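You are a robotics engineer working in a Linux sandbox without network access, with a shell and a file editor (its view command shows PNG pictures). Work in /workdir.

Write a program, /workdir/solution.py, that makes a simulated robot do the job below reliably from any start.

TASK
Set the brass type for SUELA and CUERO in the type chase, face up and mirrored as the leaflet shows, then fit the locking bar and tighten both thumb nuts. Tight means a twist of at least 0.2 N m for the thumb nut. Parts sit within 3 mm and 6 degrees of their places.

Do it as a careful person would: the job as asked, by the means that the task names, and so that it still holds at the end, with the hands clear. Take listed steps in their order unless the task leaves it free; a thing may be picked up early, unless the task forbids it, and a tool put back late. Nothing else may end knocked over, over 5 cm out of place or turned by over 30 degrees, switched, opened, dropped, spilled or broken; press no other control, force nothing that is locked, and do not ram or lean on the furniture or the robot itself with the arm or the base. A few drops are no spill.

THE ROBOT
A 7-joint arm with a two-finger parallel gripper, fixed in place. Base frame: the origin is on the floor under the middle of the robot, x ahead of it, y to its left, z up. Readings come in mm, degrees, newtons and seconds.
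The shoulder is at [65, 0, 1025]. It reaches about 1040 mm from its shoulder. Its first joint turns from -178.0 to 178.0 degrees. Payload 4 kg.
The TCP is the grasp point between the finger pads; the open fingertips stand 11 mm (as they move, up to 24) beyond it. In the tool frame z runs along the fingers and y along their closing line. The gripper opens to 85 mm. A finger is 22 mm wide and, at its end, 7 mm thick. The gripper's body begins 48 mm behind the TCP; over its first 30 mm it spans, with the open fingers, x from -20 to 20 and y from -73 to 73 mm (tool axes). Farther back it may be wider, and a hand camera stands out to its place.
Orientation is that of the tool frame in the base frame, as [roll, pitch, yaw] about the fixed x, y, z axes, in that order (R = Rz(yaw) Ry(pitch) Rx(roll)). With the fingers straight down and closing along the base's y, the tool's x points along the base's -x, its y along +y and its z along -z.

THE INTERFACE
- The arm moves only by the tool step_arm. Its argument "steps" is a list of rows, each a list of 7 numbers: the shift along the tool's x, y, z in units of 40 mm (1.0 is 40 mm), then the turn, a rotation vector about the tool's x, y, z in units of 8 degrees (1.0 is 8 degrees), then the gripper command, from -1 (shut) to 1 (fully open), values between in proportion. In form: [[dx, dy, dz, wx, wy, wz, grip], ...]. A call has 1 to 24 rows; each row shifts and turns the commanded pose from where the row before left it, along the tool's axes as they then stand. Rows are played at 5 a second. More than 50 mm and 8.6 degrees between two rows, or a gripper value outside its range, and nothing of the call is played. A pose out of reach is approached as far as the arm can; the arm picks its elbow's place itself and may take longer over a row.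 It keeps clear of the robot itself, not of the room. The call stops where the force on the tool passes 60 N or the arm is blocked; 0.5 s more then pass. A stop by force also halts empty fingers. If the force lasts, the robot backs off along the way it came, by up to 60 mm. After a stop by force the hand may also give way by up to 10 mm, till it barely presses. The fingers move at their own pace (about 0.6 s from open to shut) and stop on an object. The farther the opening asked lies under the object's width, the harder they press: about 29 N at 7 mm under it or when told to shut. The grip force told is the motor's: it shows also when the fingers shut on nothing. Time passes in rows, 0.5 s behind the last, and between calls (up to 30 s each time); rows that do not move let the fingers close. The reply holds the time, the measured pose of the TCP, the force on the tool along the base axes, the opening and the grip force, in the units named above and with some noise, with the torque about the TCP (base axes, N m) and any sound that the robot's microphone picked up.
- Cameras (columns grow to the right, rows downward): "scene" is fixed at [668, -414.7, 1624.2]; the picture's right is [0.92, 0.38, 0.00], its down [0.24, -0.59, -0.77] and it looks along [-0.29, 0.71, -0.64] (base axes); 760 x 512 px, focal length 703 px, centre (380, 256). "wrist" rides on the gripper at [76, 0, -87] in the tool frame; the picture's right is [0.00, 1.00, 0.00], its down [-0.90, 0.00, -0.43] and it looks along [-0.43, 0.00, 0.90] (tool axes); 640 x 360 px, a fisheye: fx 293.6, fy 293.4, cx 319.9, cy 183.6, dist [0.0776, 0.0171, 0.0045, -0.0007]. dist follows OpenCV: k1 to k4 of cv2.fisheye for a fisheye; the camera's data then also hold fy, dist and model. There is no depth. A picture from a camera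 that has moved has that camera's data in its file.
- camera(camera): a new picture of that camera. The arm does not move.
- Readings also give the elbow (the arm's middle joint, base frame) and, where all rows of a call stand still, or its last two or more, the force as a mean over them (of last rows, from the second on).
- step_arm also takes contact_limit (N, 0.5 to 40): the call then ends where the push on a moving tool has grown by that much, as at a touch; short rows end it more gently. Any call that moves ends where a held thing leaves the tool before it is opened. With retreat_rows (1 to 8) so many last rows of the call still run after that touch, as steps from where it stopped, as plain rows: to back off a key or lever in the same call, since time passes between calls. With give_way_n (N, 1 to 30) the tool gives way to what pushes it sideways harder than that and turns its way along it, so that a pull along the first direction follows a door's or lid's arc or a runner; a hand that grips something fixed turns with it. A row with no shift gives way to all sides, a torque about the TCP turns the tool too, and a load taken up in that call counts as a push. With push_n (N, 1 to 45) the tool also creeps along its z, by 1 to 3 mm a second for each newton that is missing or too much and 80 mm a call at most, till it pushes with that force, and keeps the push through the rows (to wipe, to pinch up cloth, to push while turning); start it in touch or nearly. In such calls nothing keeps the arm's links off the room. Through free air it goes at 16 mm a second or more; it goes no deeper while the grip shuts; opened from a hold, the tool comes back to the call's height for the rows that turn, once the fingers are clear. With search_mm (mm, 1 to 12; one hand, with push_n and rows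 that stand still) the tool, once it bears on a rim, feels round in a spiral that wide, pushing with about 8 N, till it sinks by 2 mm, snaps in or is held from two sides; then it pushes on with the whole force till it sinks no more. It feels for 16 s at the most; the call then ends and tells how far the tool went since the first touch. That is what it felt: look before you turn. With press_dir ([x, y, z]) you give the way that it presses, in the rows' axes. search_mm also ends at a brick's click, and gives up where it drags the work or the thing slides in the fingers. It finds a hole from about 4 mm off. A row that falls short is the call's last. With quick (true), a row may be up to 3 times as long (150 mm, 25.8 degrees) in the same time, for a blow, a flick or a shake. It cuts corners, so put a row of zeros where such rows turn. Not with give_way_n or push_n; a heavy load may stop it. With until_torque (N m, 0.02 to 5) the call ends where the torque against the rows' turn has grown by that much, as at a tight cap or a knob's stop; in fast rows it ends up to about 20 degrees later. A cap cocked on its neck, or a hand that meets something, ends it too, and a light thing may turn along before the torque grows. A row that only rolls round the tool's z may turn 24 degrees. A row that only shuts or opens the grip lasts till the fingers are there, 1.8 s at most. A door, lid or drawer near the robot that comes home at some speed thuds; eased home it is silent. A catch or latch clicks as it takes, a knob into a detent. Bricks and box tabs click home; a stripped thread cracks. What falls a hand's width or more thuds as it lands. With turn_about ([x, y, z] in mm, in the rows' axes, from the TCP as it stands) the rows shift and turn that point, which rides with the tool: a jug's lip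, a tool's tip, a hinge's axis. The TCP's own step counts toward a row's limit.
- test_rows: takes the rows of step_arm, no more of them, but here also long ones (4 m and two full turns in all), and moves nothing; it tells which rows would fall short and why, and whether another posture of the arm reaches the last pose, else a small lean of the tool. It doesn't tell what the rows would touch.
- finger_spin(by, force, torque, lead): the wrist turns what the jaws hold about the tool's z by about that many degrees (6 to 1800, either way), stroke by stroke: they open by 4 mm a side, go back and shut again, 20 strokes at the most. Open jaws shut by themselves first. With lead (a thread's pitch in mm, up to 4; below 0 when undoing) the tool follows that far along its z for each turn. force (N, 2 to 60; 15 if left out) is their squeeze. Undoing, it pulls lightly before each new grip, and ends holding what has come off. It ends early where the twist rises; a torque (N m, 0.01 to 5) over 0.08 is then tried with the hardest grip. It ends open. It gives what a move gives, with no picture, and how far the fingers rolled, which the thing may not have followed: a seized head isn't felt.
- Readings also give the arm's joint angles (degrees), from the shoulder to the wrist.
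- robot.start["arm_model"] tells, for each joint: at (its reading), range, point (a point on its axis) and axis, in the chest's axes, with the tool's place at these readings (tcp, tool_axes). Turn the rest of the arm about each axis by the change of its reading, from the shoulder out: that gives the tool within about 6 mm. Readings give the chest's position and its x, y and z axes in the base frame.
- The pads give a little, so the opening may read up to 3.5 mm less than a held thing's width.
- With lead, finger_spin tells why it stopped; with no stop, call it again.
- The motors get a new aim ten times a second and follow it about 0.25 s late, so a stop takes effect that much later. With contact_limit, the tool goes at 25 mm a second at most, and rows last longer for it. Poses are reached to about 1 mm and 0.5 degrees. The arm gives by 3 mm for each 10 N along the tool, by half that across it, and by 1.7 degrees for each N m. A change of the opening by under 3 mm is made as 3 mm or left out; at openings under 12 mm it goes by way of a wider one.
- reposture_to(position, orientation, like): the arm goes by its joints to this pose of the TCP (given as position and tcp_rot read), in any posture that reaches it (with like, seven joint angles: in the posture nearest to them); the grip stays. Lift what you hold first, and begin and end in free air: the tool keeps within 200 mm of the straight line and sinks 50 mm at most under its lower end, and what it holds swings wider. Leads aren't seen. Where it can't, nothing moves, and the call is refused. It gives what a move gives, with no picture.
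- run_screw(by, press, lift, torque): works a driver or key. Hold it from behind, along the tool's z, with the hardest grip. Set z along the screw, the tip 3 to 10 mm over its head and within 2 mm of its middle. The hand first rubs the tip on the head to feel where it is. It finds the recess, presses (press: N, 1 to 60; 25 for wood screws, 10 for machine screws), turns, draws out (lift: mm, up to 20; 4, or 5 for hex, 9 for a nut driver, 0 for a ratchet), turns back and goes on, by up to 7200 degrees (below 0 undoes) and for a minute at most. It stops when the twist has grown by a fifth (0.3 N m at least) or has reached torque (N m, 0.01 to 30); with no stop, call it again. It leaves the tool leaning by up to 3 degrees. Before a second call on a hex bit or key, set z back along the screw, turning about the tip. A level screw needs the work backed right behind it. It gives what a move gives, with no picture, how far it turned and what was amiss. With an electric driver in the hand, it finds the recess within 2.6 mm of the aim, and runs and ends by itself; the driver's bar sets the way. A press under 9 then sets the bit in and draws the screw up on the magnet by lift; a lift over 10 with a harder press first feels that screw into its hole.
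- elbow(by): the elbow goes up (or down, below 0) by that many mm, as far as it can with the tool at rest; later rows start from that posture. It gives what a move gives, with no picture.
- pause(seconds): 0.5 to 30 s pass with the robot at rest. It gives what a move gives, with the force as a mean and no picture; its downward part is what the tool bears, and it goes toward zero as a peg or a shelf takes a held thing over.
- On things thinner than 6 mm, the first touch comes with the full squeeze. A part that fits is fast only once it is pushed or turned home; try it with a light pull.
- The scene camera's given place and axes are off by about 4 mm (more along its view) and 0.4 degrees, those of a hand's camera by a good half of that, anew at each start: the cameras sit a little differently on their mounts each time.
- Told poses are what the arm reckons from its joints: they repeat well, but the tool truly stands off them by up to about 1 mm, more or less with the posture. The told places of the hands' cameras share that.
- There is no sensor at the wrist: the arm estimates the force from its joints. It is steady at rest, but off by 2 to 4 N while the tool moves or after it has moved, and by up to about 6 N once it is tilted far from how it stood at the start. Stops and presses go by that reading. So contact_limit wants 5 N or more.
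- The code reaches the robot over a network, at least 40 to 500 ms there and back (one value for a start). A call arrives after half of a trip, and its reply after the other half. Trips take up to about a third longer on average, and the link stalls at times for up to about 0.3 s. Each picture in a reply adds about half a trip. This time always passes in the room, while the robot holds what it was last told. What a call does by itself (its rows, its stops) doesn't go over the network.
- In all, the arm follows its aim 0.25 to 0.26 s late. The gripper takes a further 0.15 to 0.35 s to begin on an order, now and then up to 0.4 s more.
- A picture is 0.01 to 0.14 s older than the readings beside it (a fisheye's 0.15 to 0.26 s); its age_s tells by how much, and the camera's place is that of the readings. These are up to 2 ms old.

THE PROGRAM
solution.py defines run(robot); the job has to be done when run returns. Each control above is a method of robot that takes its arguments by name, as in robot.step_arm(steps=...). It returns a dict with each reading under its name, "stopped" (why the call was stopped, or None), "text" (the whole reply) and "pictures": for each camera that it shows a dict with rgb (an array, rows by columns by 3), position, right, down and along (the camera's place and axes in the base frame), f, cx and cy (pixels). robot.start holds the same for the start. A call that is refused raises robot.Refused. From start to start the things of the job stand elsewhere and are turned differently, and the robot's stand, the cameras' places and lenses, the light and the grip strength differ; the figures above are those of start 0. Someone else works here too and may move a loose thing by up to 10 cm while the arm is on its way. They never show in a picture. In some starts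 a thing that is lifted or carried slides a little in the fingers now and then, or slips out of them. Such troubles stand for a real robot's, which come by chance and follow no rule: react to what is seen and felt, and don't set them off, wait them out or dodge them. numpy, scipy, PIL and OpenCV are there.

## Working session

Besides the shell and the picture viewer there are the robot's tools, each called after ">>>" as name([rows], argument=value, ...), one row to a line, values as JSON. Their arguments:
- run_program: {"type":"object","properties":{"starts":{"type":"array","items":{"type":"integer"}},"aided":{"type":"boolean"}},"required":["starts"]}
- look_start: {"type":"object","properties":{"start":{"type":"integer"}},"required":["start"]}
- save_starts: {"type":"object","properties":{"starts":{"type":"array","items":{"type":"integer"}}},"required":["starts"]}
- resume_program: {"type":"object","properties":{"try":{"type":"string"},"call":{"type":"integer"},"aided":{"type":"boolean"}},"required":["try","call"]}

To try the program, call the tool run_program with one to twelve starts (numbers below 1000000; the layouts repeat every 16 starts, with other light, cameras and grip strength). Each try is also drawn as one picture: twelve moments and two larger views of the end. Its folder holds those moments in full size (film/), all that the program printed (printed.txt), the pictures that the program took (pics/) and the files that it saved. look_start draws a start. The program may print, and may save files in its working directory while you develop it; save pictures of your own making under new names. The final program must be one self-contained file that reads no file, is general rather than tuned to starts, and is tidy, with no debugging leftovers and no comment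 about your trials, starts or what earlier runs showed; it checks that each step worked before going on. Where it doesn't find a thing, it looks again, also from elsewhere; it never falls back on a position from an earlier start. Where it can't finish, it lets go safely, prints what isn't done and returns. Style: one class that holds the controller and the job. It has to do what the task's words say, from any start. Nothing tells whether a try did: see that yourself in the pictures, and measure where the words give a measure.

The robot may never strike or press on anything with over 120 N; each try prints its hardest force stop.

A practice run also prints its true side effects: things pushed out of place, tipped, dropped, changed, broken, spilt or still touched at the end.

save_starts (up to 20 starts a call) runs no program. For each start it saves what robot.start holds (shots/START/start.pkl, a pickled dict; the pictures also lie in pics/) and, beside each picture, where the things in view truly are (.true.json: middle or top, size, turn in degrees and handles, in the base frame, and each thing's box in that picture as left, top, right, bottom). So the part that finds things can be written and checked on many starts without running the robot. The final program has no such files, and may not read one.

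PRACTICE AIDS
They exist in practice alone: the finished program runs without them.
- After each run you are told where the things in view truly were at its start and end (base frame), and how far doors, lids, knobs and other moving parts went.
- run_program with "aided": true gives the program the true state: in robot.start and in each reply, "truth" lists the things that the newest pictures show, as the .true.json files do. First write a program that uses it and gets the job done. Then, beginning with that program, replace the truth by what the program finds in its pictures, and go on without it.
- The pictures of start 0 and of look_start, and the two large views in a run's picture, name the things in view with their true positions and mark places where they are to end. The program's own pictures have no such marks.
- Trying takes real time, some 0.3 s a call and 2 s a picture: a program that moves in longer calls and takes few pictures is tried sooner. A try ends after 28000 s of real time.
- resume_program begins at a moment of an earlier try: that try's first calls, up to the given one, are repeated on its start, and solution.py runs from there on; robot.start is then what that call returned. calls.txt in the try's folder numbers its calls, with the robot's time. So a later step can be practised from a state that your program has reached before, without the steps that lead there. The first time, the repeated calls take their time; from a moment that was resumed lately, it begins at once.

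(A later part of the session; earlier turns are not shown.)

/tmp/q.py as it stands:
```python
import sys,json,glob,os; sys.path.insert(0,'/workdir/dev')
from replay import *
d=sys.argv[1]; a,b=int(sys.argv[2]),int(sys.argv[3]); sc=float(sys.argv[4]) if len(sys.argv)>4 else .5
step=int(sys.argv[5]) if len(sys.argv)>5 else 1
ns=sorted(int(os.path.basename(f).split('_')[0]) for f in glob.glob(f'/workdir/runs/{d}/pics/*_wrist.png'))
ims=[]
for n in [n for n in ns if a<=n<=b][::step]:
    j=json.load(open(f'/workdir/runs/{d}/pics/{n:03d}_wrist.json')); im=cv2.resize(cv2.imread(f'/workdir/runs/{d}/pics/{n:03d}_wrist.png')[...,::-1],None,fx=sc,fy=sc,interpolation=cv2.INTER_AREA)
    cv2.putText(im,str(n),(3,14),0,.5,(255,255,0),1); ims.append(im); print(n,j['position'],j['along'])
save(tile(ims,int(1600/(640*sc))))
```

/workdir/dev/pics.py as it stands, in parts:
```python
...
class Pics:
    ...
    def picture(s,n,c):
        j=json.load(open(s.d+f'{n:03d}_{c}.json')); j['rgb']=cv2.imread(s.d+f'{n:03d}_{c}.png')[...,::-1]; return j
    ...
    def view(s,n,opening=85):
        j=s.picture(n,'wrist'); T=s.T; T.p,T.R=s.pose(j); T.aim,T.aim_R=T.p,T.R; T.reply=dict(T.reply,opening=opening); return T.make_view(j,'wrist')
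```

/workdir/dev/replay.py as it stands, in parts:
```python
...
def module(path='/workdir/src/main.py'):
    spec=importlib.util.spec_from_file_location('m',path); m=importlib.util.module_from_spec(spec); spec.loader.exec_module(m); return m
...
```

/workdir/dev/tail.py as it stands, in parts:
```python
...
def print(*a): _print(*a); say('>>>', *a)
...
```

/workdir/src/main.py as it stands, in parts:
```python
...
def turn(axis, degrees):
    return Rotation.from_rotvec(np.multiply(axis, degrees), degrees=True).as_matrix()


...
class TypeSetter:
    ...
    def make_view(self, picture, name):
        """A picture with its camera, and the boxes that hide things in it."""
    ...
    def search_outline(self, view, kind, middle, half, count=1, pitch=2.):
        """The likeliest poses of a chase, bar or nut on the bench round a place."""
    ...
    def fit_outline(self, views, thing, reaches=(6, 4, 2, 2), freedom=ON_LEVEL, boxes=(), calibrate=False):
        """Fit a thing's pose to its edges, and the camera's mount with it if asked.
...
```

View /tmp/v.png

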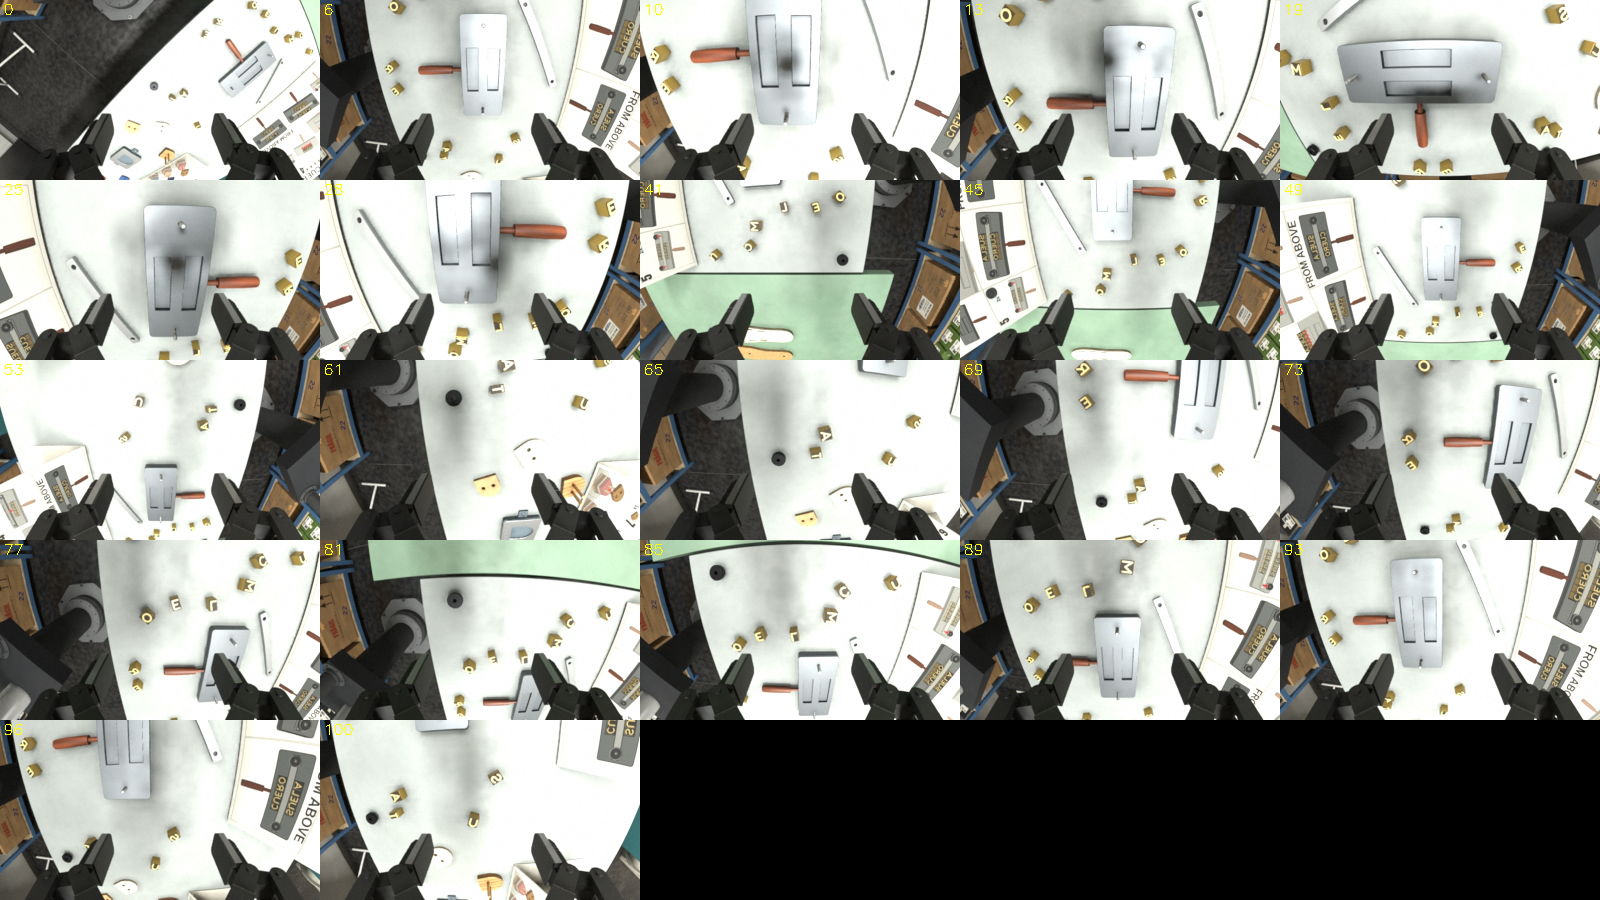

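View /workdir/runs/033_start112/pics/000_scene.png

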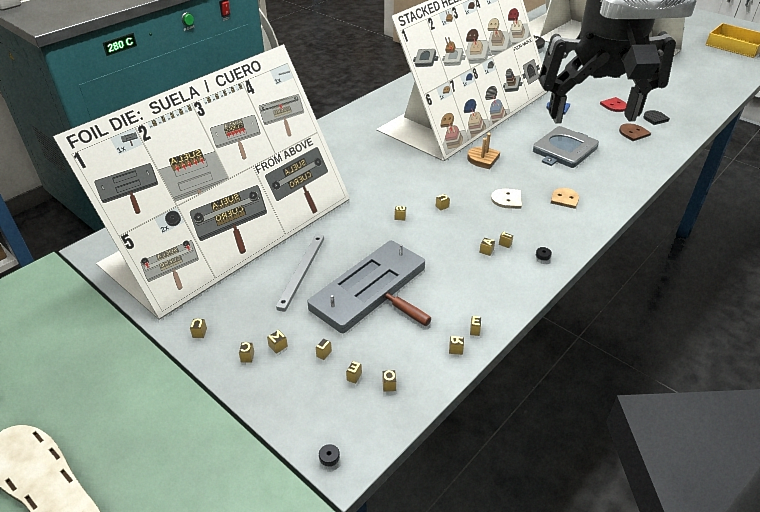

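```bash
cd /workdir && cat > /tmp/p.py <<'E'
import sys; sys.path.insert(0,'/workdir/dev')
from pics import *
m=module(); P=Pics('033_start112',m); T=P.T; print(T.chase.p,T.chase.score,T.mount,T.white)
true=m.Record(kind='bar',p=np.array([436,658,744.5]),R=m.turn(m.Z,-18))
for n in [6,10,13,25,28,45,49,53,73,77,89,93,96]:
    v=P.view(n); middle=v.p+v.R[:,2]*(T.level-v.p[2])/v.R[2,2]
    gs=T.search_outline(v,'bar',middle,380,5); d=[round(np.linalg.norm(g.p-true.p)) for g in gs]
    g=gs[int(np.argmin(d))]; f=T.fit_outline([v],g,(4,2,2)); f2=T.fit_outline([v],true,(4,2,2))
    print(n,d,'fit',(f.p-true.p)@true.R,round(f.score,2),'from truth',(f2.p-true.p)@true.R,round(f2.score,2), 'sat',round((v.rgb.min(2)>250).mean(),2))
v=T.make_view(P.picture(0,'scene'),'scene')
gs=T.search_outline(v,'bar',T.chase.p,380,5); print([( (g.p-true.p).round(),round(T.fit_outline([v],g,(4,2,2)).score,2)) for g in gs])
E
python3 /tmp/p.py;  python3 /tmp/q.py 033_start112 100 230 .5 | tr '\n' ';'
```

```text
[392.66 547.58 749.5 ] 0.8910741301059002 [-2.28  0.21 -1.67 -0.55  0.08  0.18] {'scene': array([206.25, 215.29, 212.07], dtype=float32), 'wrist': array([241.21, 247.58, 238.61], dtype=float32)}
6 [1, 291, 200, 239, 81] fit [1.3  1.24 0.  ] 0.49 from truth [-0.87  1.26  0.  ] 0.45 sat 0.17
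10 [290, 206, 237, 152, 253] fit [149.86  38.4    0.  ] 0.14 from truth [0.95 0.62 0.  ] 0.07 sat 0.5
13 [205, 160, 146, 204, 243] fit [143.16  27.94   0.  ] 0.14 from truth [-1.28  0.26  0.  ] 0.17 sat 0.23
25 [84, 162, 123, 188, 146] fit [59.2  58.48  0.  ] 0.36 from truth [-0.02 -0.76  0.  ] 0.47 sat 0.09
28 [104, 87, 80, 14, 164] fit [ -4.33 -16.44   0.  ] 0.37 from truth [ 0.93 -0.63  0.  ] 0.42 sat 0.31
45 [419, 185, 1, 88, 82] fit [0.82 1.06 0.  ] 0.34 from truth [0.82 1.06 0.  ] 0.34 sat 0.12
49 [335, 81, 90, 1, 371] fit [ 1.4  -0.95  0.  ] 0.38 from truth [ 2.3  -0.94  0.  ] 0.38 sat 0.23
53 [321, 112, 159, 10, 244] fit [-10.68  -1.91   0.  ] 0.39 from truth [ 6.51 -2.16  0.  ] 0.4 sat 0.41
73 [14, 123, 238, 153, 154] fit [ -7.66 -16.45   0.  ] 0.34 from truth [-0.57 -1.06  0.  ] 0.32 sat 0.14
77 [0, 104, 406, 98, 73] fit [-0.28 -1.02  0.  ] 0.27 from truth [-0.28 -1.02  0.  ] 0.27 sat 0.2
89 [7, 119, 148, 81, 89] fit [-8.84  0.66  0.  ] 0.36 from truth [-0.24  0.58  0.  ] 0.44 sat 0.16
93 [297, 220, 1, 392, 304] fit [ 1.54 -0.07  0.  ] 0.19 from truth [-2.  -0.2  0. ] 0.18 sat 0.27
96 [355, 321, 374, 365, 232] fit [ -62.89 -222.5     0.  ] 0.22 from truth [1.25 1.03 0.  ] 0.48 sat 0.14
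[(array([-51., 160.,   0.]), np.float64(0.35)), (array([-29., 136.,   0.]), np.float64(0.3)), (array([49., 60.,  0.]), np.float64(0.22)), (array([81., 28.,  0.]), np.float64(0.14)), (array([117.,  -8.,   0.]), np.float64(0.14))]
100 [522.0, 501.8, 985.9] [0.3041, -0.3027, -0.9033];103 [586.6, 415.6, 985.3] [0.3039, -0.3025, -0.9034];108 [465.6, 573.1, 916.3] [0.3228, -0.2876, -0.9018];111 [458.7, 578.3, 916.8] [0.3227, -0.2876, -0.9017];117 [571.3, 477.7, 917.6] [-0.3226, 0.2849, -0.9027];120 [578.1, 472.0, 917.0] [-0.3227, 0.2845, -0.9027];126 [454.0, 562.7, 917.1] [-0.3852, 0.2024, -0.9004];130 [373.1, 411.7, 917.2] [-0.3827, 0.2024, -0.9015];136 [240.2, 484.2, 917.3] [0.3774, -0.2056, -0.9029];139 [319.6, 633.3, 917.2] [0.3778, -0.2049, -0.9029];143 [505.9, 540.2, 917.4] [0.3037, -0.3025, -0.9035];146 [506.6, 539.5, 917.4] [0.3061, -0.3077, -0.9009];152 [613.6, 431.8, 916.9] [-0.307, 0.305, -0.9015];155 [612.9, 432.5, 916.9] [-0.3071, 0.3051, -0.9015];159 [445.5, 493.8, 1013.8] [-0.3039, 0.302, -0.9035];166 [237.7, 589.9, 1054.1] [-0.3031, 0.3038, -0.9033];169 [361.8, 554.5, 1054.9] [-0.3029, 0.3039, -0.9033];173 [482.2, 458.9, 1054.5] [-0.3035, 0.3033, -0.9033];176 [596.1, 346.6, 1055.1] [-0.309, 0.3009, -0.9021];183 [467.6, 290.0, 986.2] [0.3038, -0.2993, -0.9045];187 [389.8, 367.6, 985.6] [0.3009, -0.3077, -0.9026];190 [311.4, 445.0, 985.7] [0.3035, -0.3008, -0.9041];193 [233.9, 523.1, 984.5] [0.3039, -0.3089, -0.9013];197 [155.7, 600.1, 985.9] [0.3029, -0.3023, -0.9037];200 [78.6, 677.9, 986.5] [0.3028, -0.3025, -0.9038];204 [183.2, 708.7, 986.2] [0.3024, -0.302, -0.904];207 [267.6, 682.4, 985.8] [0.3024, -0.3095, -0.9015];210 [355.2, 638.6, 985.7] [0.3064, -0.3083, -0.9007];214 [443.1, 577.8, 985.5] [0.3029, -0.3053, -0.9028];217 [522.1, 501.8, 985.3] [0.3068, -0.3028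, -0.9023];220 [586.2, 415.3, 985.9] [0.3069, -0.3029, -0.9022];225 [145.5, 311.6, 917.8] [0.3788, -0.2021, -0.9031];228 [223.6, 462.0, 918.2] [0.3786, -0.2026, -0.9032];
```

View /tmp/v.png

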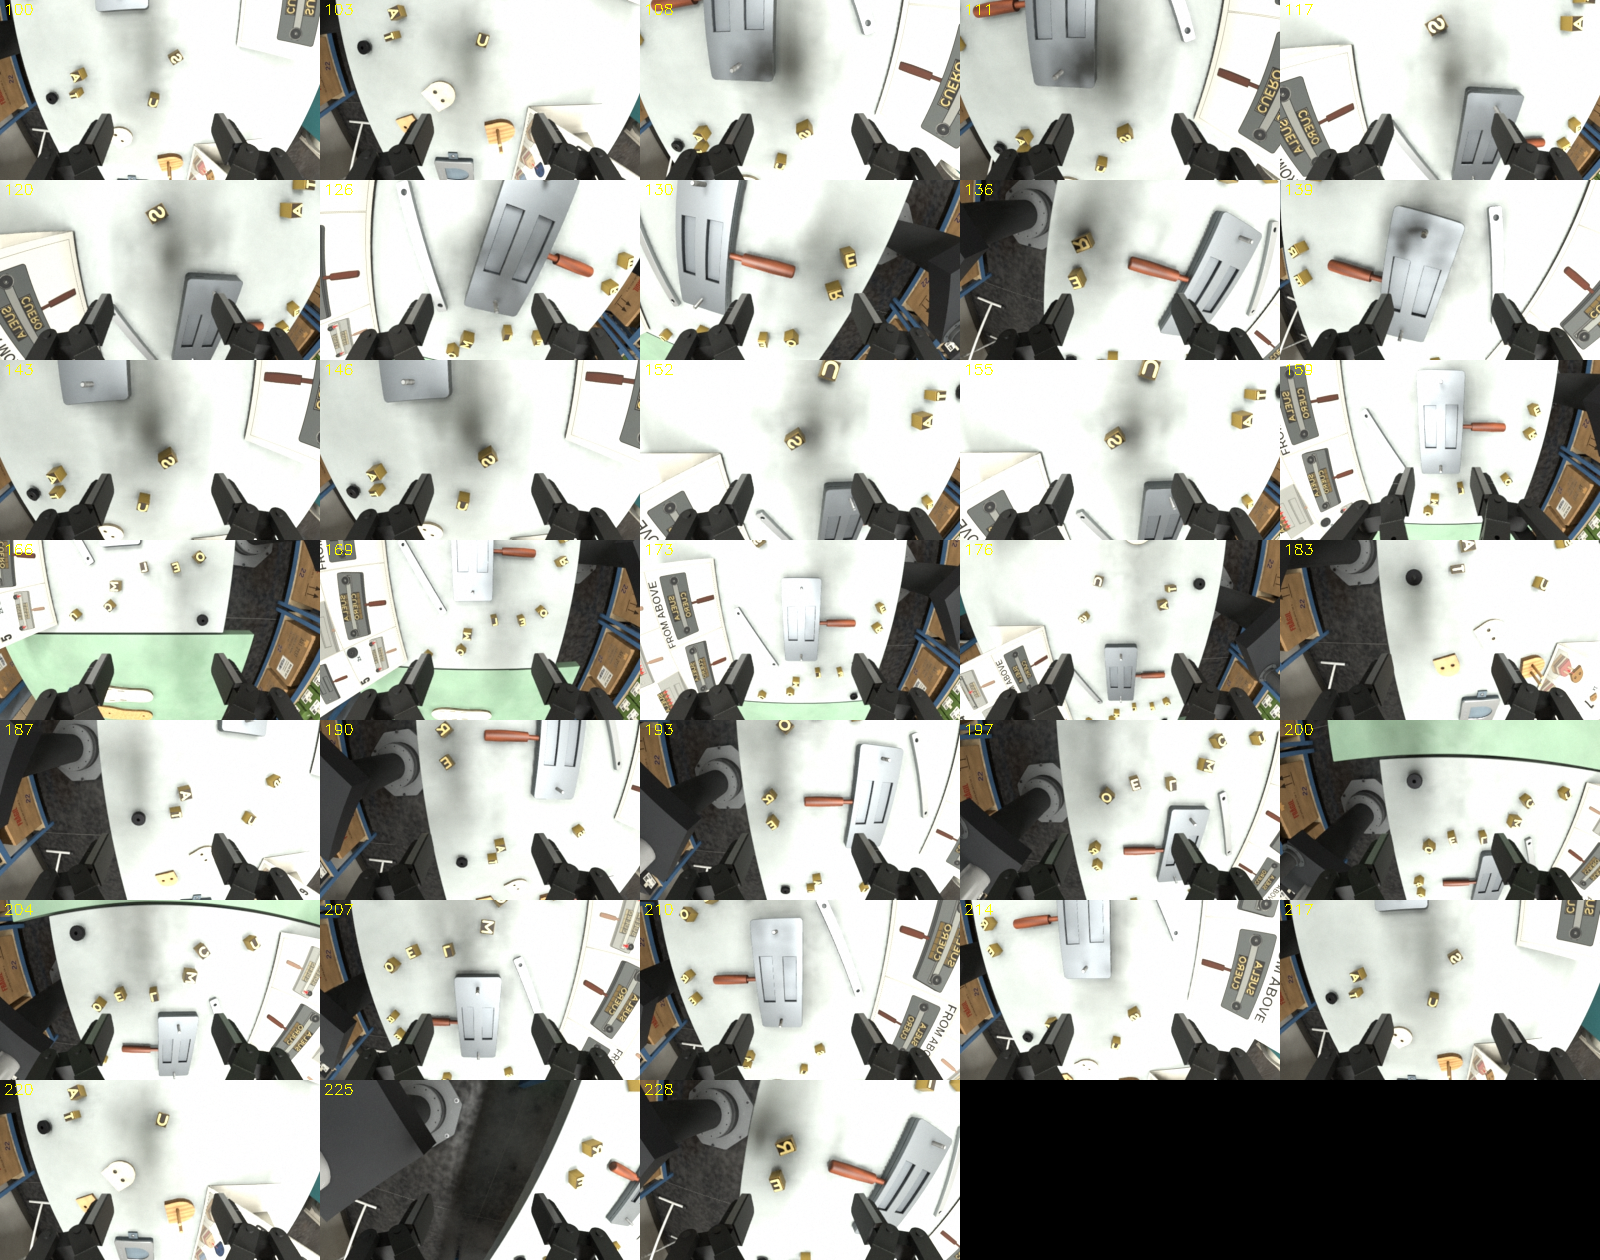

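>>> save_starts(starts=[200,201,202,203,204,205,206,207,208,209,210,211,212,213,214,215,216,217,218,219])

```text
shots/200: start.pkl, pics/000_scene.true.json, pics/000_wrist.true.json
shots/201: start.pkl, pics/000_scene.true.json, pics/000_wrist.true.json
shots/202: start.pkl, pics/000_scene.true.json, pics/000_wrist.true.json
shots/203: start.pkl, pics/000_scene.true.json, pics/000_wrist.true.json
shots/204: start.pkl, pics/000_scene.true.json, pics/000_wrist.true.json
shots/205: start.pkl, pics/000_scene.true.json, pics/000_wrist.true.json
shots/206: start.pkl, pics/000_scene.true.json, pics/000_wrist.true.json
shots/207: start.pkl, pics/000_scene.true.json, pics/000_wrist.true.json
shots/208: start.pkl, pics/000_scene.true.json, pics/000_wrist.true.json
shots/209: start.pkl, pics/000_scene.true.json, pics/000_wrist.true.json
shots/210: start.pkl, pics/000_scene.true.json, pics/000_wrist.true.json
shots/211: start.pkl, pics/000_scene.true.json, pics/000_wrist.true.json
shots/212: start.pkl, pics/000_scene.true.json, pics/000_wrist.true.json
shots/213: start.pkl, pics/000_scene.true.json, pics/000_wrist.true.json
shots/214: start.pkl, pics/000_scene.true.json, pics/000_wrist.true.json
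shots/215: start.pkl, pics/000_scene.true.json, pics/000_wrist.true.json
shots/216: start.pkl, pics/000_scene.true.json, pics/000_wrist.true.json
shots/217: start.pkl, pics/000_scene.true.json, pics/000_wrist.true.json
shots/218: start.pkl, pics/000_scene.true.json, pics/000_wrist.true.json
shots/219: start.pkl, pics/000_scene.true.json, pics/000_wrist.true.json
```

>>> save_starts(starts=[220,221,222,223,224,225,226,227,228,229,230,231,232,233,234,235,236,237,238,239])

```text
shots/220: start.pkl, pics/000_scene.true.json, pics/000_wrist.true.json
shots/221: start.pkl, pics/000_scene.true.json, pics/000_wrist.true.json
shots/222: start.pkl, pics/000_scene.true.json, pics/000_wrist.true.json
shots/223: start.pkl, pics/000_scene.true.json, pics/000_wrist.true.json
shots/224: start.pkl, pics/000_scene.true.json, pics/000_wrist.true.json
shots/225: start.pkl, pics/000_scene.true.json, pics/000_wrist.true.json
shots/226: start.pkl, pics/000_scene.true.json, pics/000_wrist.true.json
shots/227: start.pkl, pics/000_scene.true.json, pics/000_wrist.true.json
shots/228: start.pkl, pics/000_scene.true.json, pics/000_wrist.true.json
shots/229: start.pkl, pics/000_scene.true.json, pics/000_wrist.true.json
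shots/230: start.pkl, pics/000_scene.true.json, pics/000_wrist.true.json
shots/231: start.pkl, pics/000_scene.true.json, pics/000_wrist.true.json
shots/232: start.pkl, pics/000_scene.true.json, pics/000_wrist.true.json
shots/233: start.pkl, pics/000_scene.true.json, pics/000_wrist.true.json
shots/234: start.pkl, pics/000_scene.true.json, pics/000_wrist.true.json
shots/235: start.pkl, pics/000_scene.true.json, pics/000_wrist.true.json
shots/236: start.pkl, pics/000_scene.true.json, pics/000_wrist.true.json
shots/237: start.pkl, pics/000_scene.true.json, pics/000_wrist.true.json
shots/238: start.pkl, pics/000_scene.true.json, pics/000_wrist.true.json
shots/239: start.pkl, pics/000_scene.true.json, pics/000_wrist.true.json
```

>>> save_starts(starts=[240,241,242,243,244,245,246,247,248,249,250,251,252,253,254,255,256,257,258,259])

```text
shots/240: start.pkl, pics/000_scene.true.json, pics/000_wrist.true.json
shots/241: start.pkl, pics/000_scene.true.json, pics/000_wrist.true.json
shots/242: start.pkl, pics/000_scene.true.json, pics/000_wrist.true.json
shots/243: start.pkl, pics/000_scene.true.json, pics/000_wrist.true.json
shots/244: start.pkl, pics/000_scene.true.json, pics/000_wrist.true.json
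shots/245: start.pkl, pics/000_scene.true.json, pics/000_wrist.true.json
shots/246: start.pkl, pics/000_scene.true.json, pics/000_wrist.true.json
shots/247: start.pkl, pics/000_scene.true.json, pics/000_wrist.true.json
shots/248: start.pkl, pics/000_scene.true.json, pics/000_wrist.true.json
shots/249: start.pkl, pics/000_scene.true.json, pics/000_wrist.true.json
shots/250: start.pkl, pics/000_scene.true.json, pics/000_wrist.true.json
shots/251: start.pkl, pics/000_scene.true.json, pics/000_wrist.true.json
shots/252: start.pkl, pics/000_scene.true.json, pics/000_wrist.true.json
shots/253: start.pkl, pics/000_scene.true.json, pics/000_wrist.true.json
shots/254: start.pkl, pics/000_scene.true.json, pics/000_wrist.true.json
shots/255: start.pkl, pics/000_scene.true.json, pics/000_wrist.true.json
shots/256: start.pkl, pics/000_scene.true.json, pics/000_wrist.true.json
shots/257: start.pkl, pics/000_scene.true.json, pics/000_wrist.true.json
shots/258: start.pkl, pics/000_scene.true.json, pics/000_wrist.true.json
shots/259: start.pkl, pics/000_scene.true.json, pics/000_wrist.true.json
```

```bash
cd /workdir && cat > /tmp/e.py <<'E'
import cv2,glob,numpy as np,re,os
rows=[]
seen=set()
for d in sorted(glob.glob('shots/*'))+sorted(glob.glob('runs/*'))[::-1]:
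    n=int(re.findall(r'\d+',d)[-1])
    if n in seen or not os.path.exists(d+'/pics/000_wrist.png'): continue
    w=cv2.imread(d+'/pics/000_wrist.png'); s=cv2.imread(d+'/pics/000_scene.png')
    if w is None or s is None: continue
    seen.add(n)
    rows.append((np.percentile(w.mean(2),85),(w.min(2)>250).mean(),np.percentile(s.mean(2),80),(s.min(2)>250).mean(),n,d))
rows.sort(key=lambda r:(r[1],r[0]))
print(len(rows))
print('brightest wrist',[(r[4],round(r[0]),round(r[1],2),round(r[2])) for r in rows[-16:]])
rows.sort(key=lambda r:r[0]); print('darkest wrist',[(r[4],round(r[0]),round(r[2])) for r in rows[:10]])
rows.sort(key=lambda r:r[2]); print('scene',[(r[4],round(r[2]),round(r[3],2)) for r in rows[:6]+rows[-8:]])
E
python3 /tmp/e.py
```

```text
114
brightest wrist [(219, 218, np.float64(0.0), 179), (218, 208, np.float64(0.0), 185), (102, 209, np.float64(0.0), 210), (223, 185, np.float64(0.0), 165), (111, 215, np.float64(0.0), 192), (229, 228, np.float64(0.0), 188), (20, 206, np.float64(0.0), 175), (239, 220, np.float64(0.0), 206), (205, 208, np.float64(0.0), 189), (228, 186, np.float64(0.0), 181), (244, 208, np.float64(0.0), 199), (208, 245, np.float64(0.0), 182), (25, 235, np.float64(0.0), 203), (235, 204, np.float64(0.01), 175), (23, 254, np.float64(0.24), 208), (112, 255, np.float64(0.36), 215)]
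darkest wrist [(106, 93, 166), (216, 150, 184), (0, 153, 164), (258, 154, 156), (251, 157, 174), (18, 158, 166), (12, 159, 169), (207, 159, 157), (213, 159, 157), (4, 161, 183)]
scene [(214, 111, np.float64(0.0)), (10, 137, np.float64(0.0)), (211, 148, np.float64(0.0)), (210, 154, np.float64(0.0)), (236, 155, np.float64(0.0)), (15, 155, np.float64(0.0)), (239, 206, np.float64(0.0)), (26, 208, np.float64(0.0)), (23, 208, np.float64(0.0)), (102, 210, np.float64(0.0)), (222, 212, np.float64(0.0)), (112, 215, np.float64(0.01)), (107, 217, np.float64(0.02)), (225, 223, np.float64(0.0))]
```

```bash
cd /workdir; ls; ls dev; cmp src/main.py solution.py && cmp dev/main_v032.py solution.py && echo same; wc -l solution.py
```

```text
dev
log.txt
pics
runs
shots
solution.py
src
start0
__pycache__
anneal.py
barviews.py
base.py
build.sh
dims.py
drops.py
exams.py
exp_carry.py
exp_drop.py
exp_finger.py
exp_head.py
exp_pitch.py
fallen.py
glyphfit.py
lay.py
lg.sh
main_v025.py
main_v026.py
main_v027.py
main_v028.py
main_v029.py
main_v031.py
main_v032.py
pics.py
replay.py
scene_0.png
scene_1.png
scene_2.png
scene_3.png
state.py
surveys.py
tail.py
tail_force.py
truth.py
v.png
v2.png
vis.py
x_003_start0.pkl
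x_004_start9.pkl
x_006_start1.pkl
x_006_start14.pkl
x_006_start8.pkl
same
1485 solution.py
```

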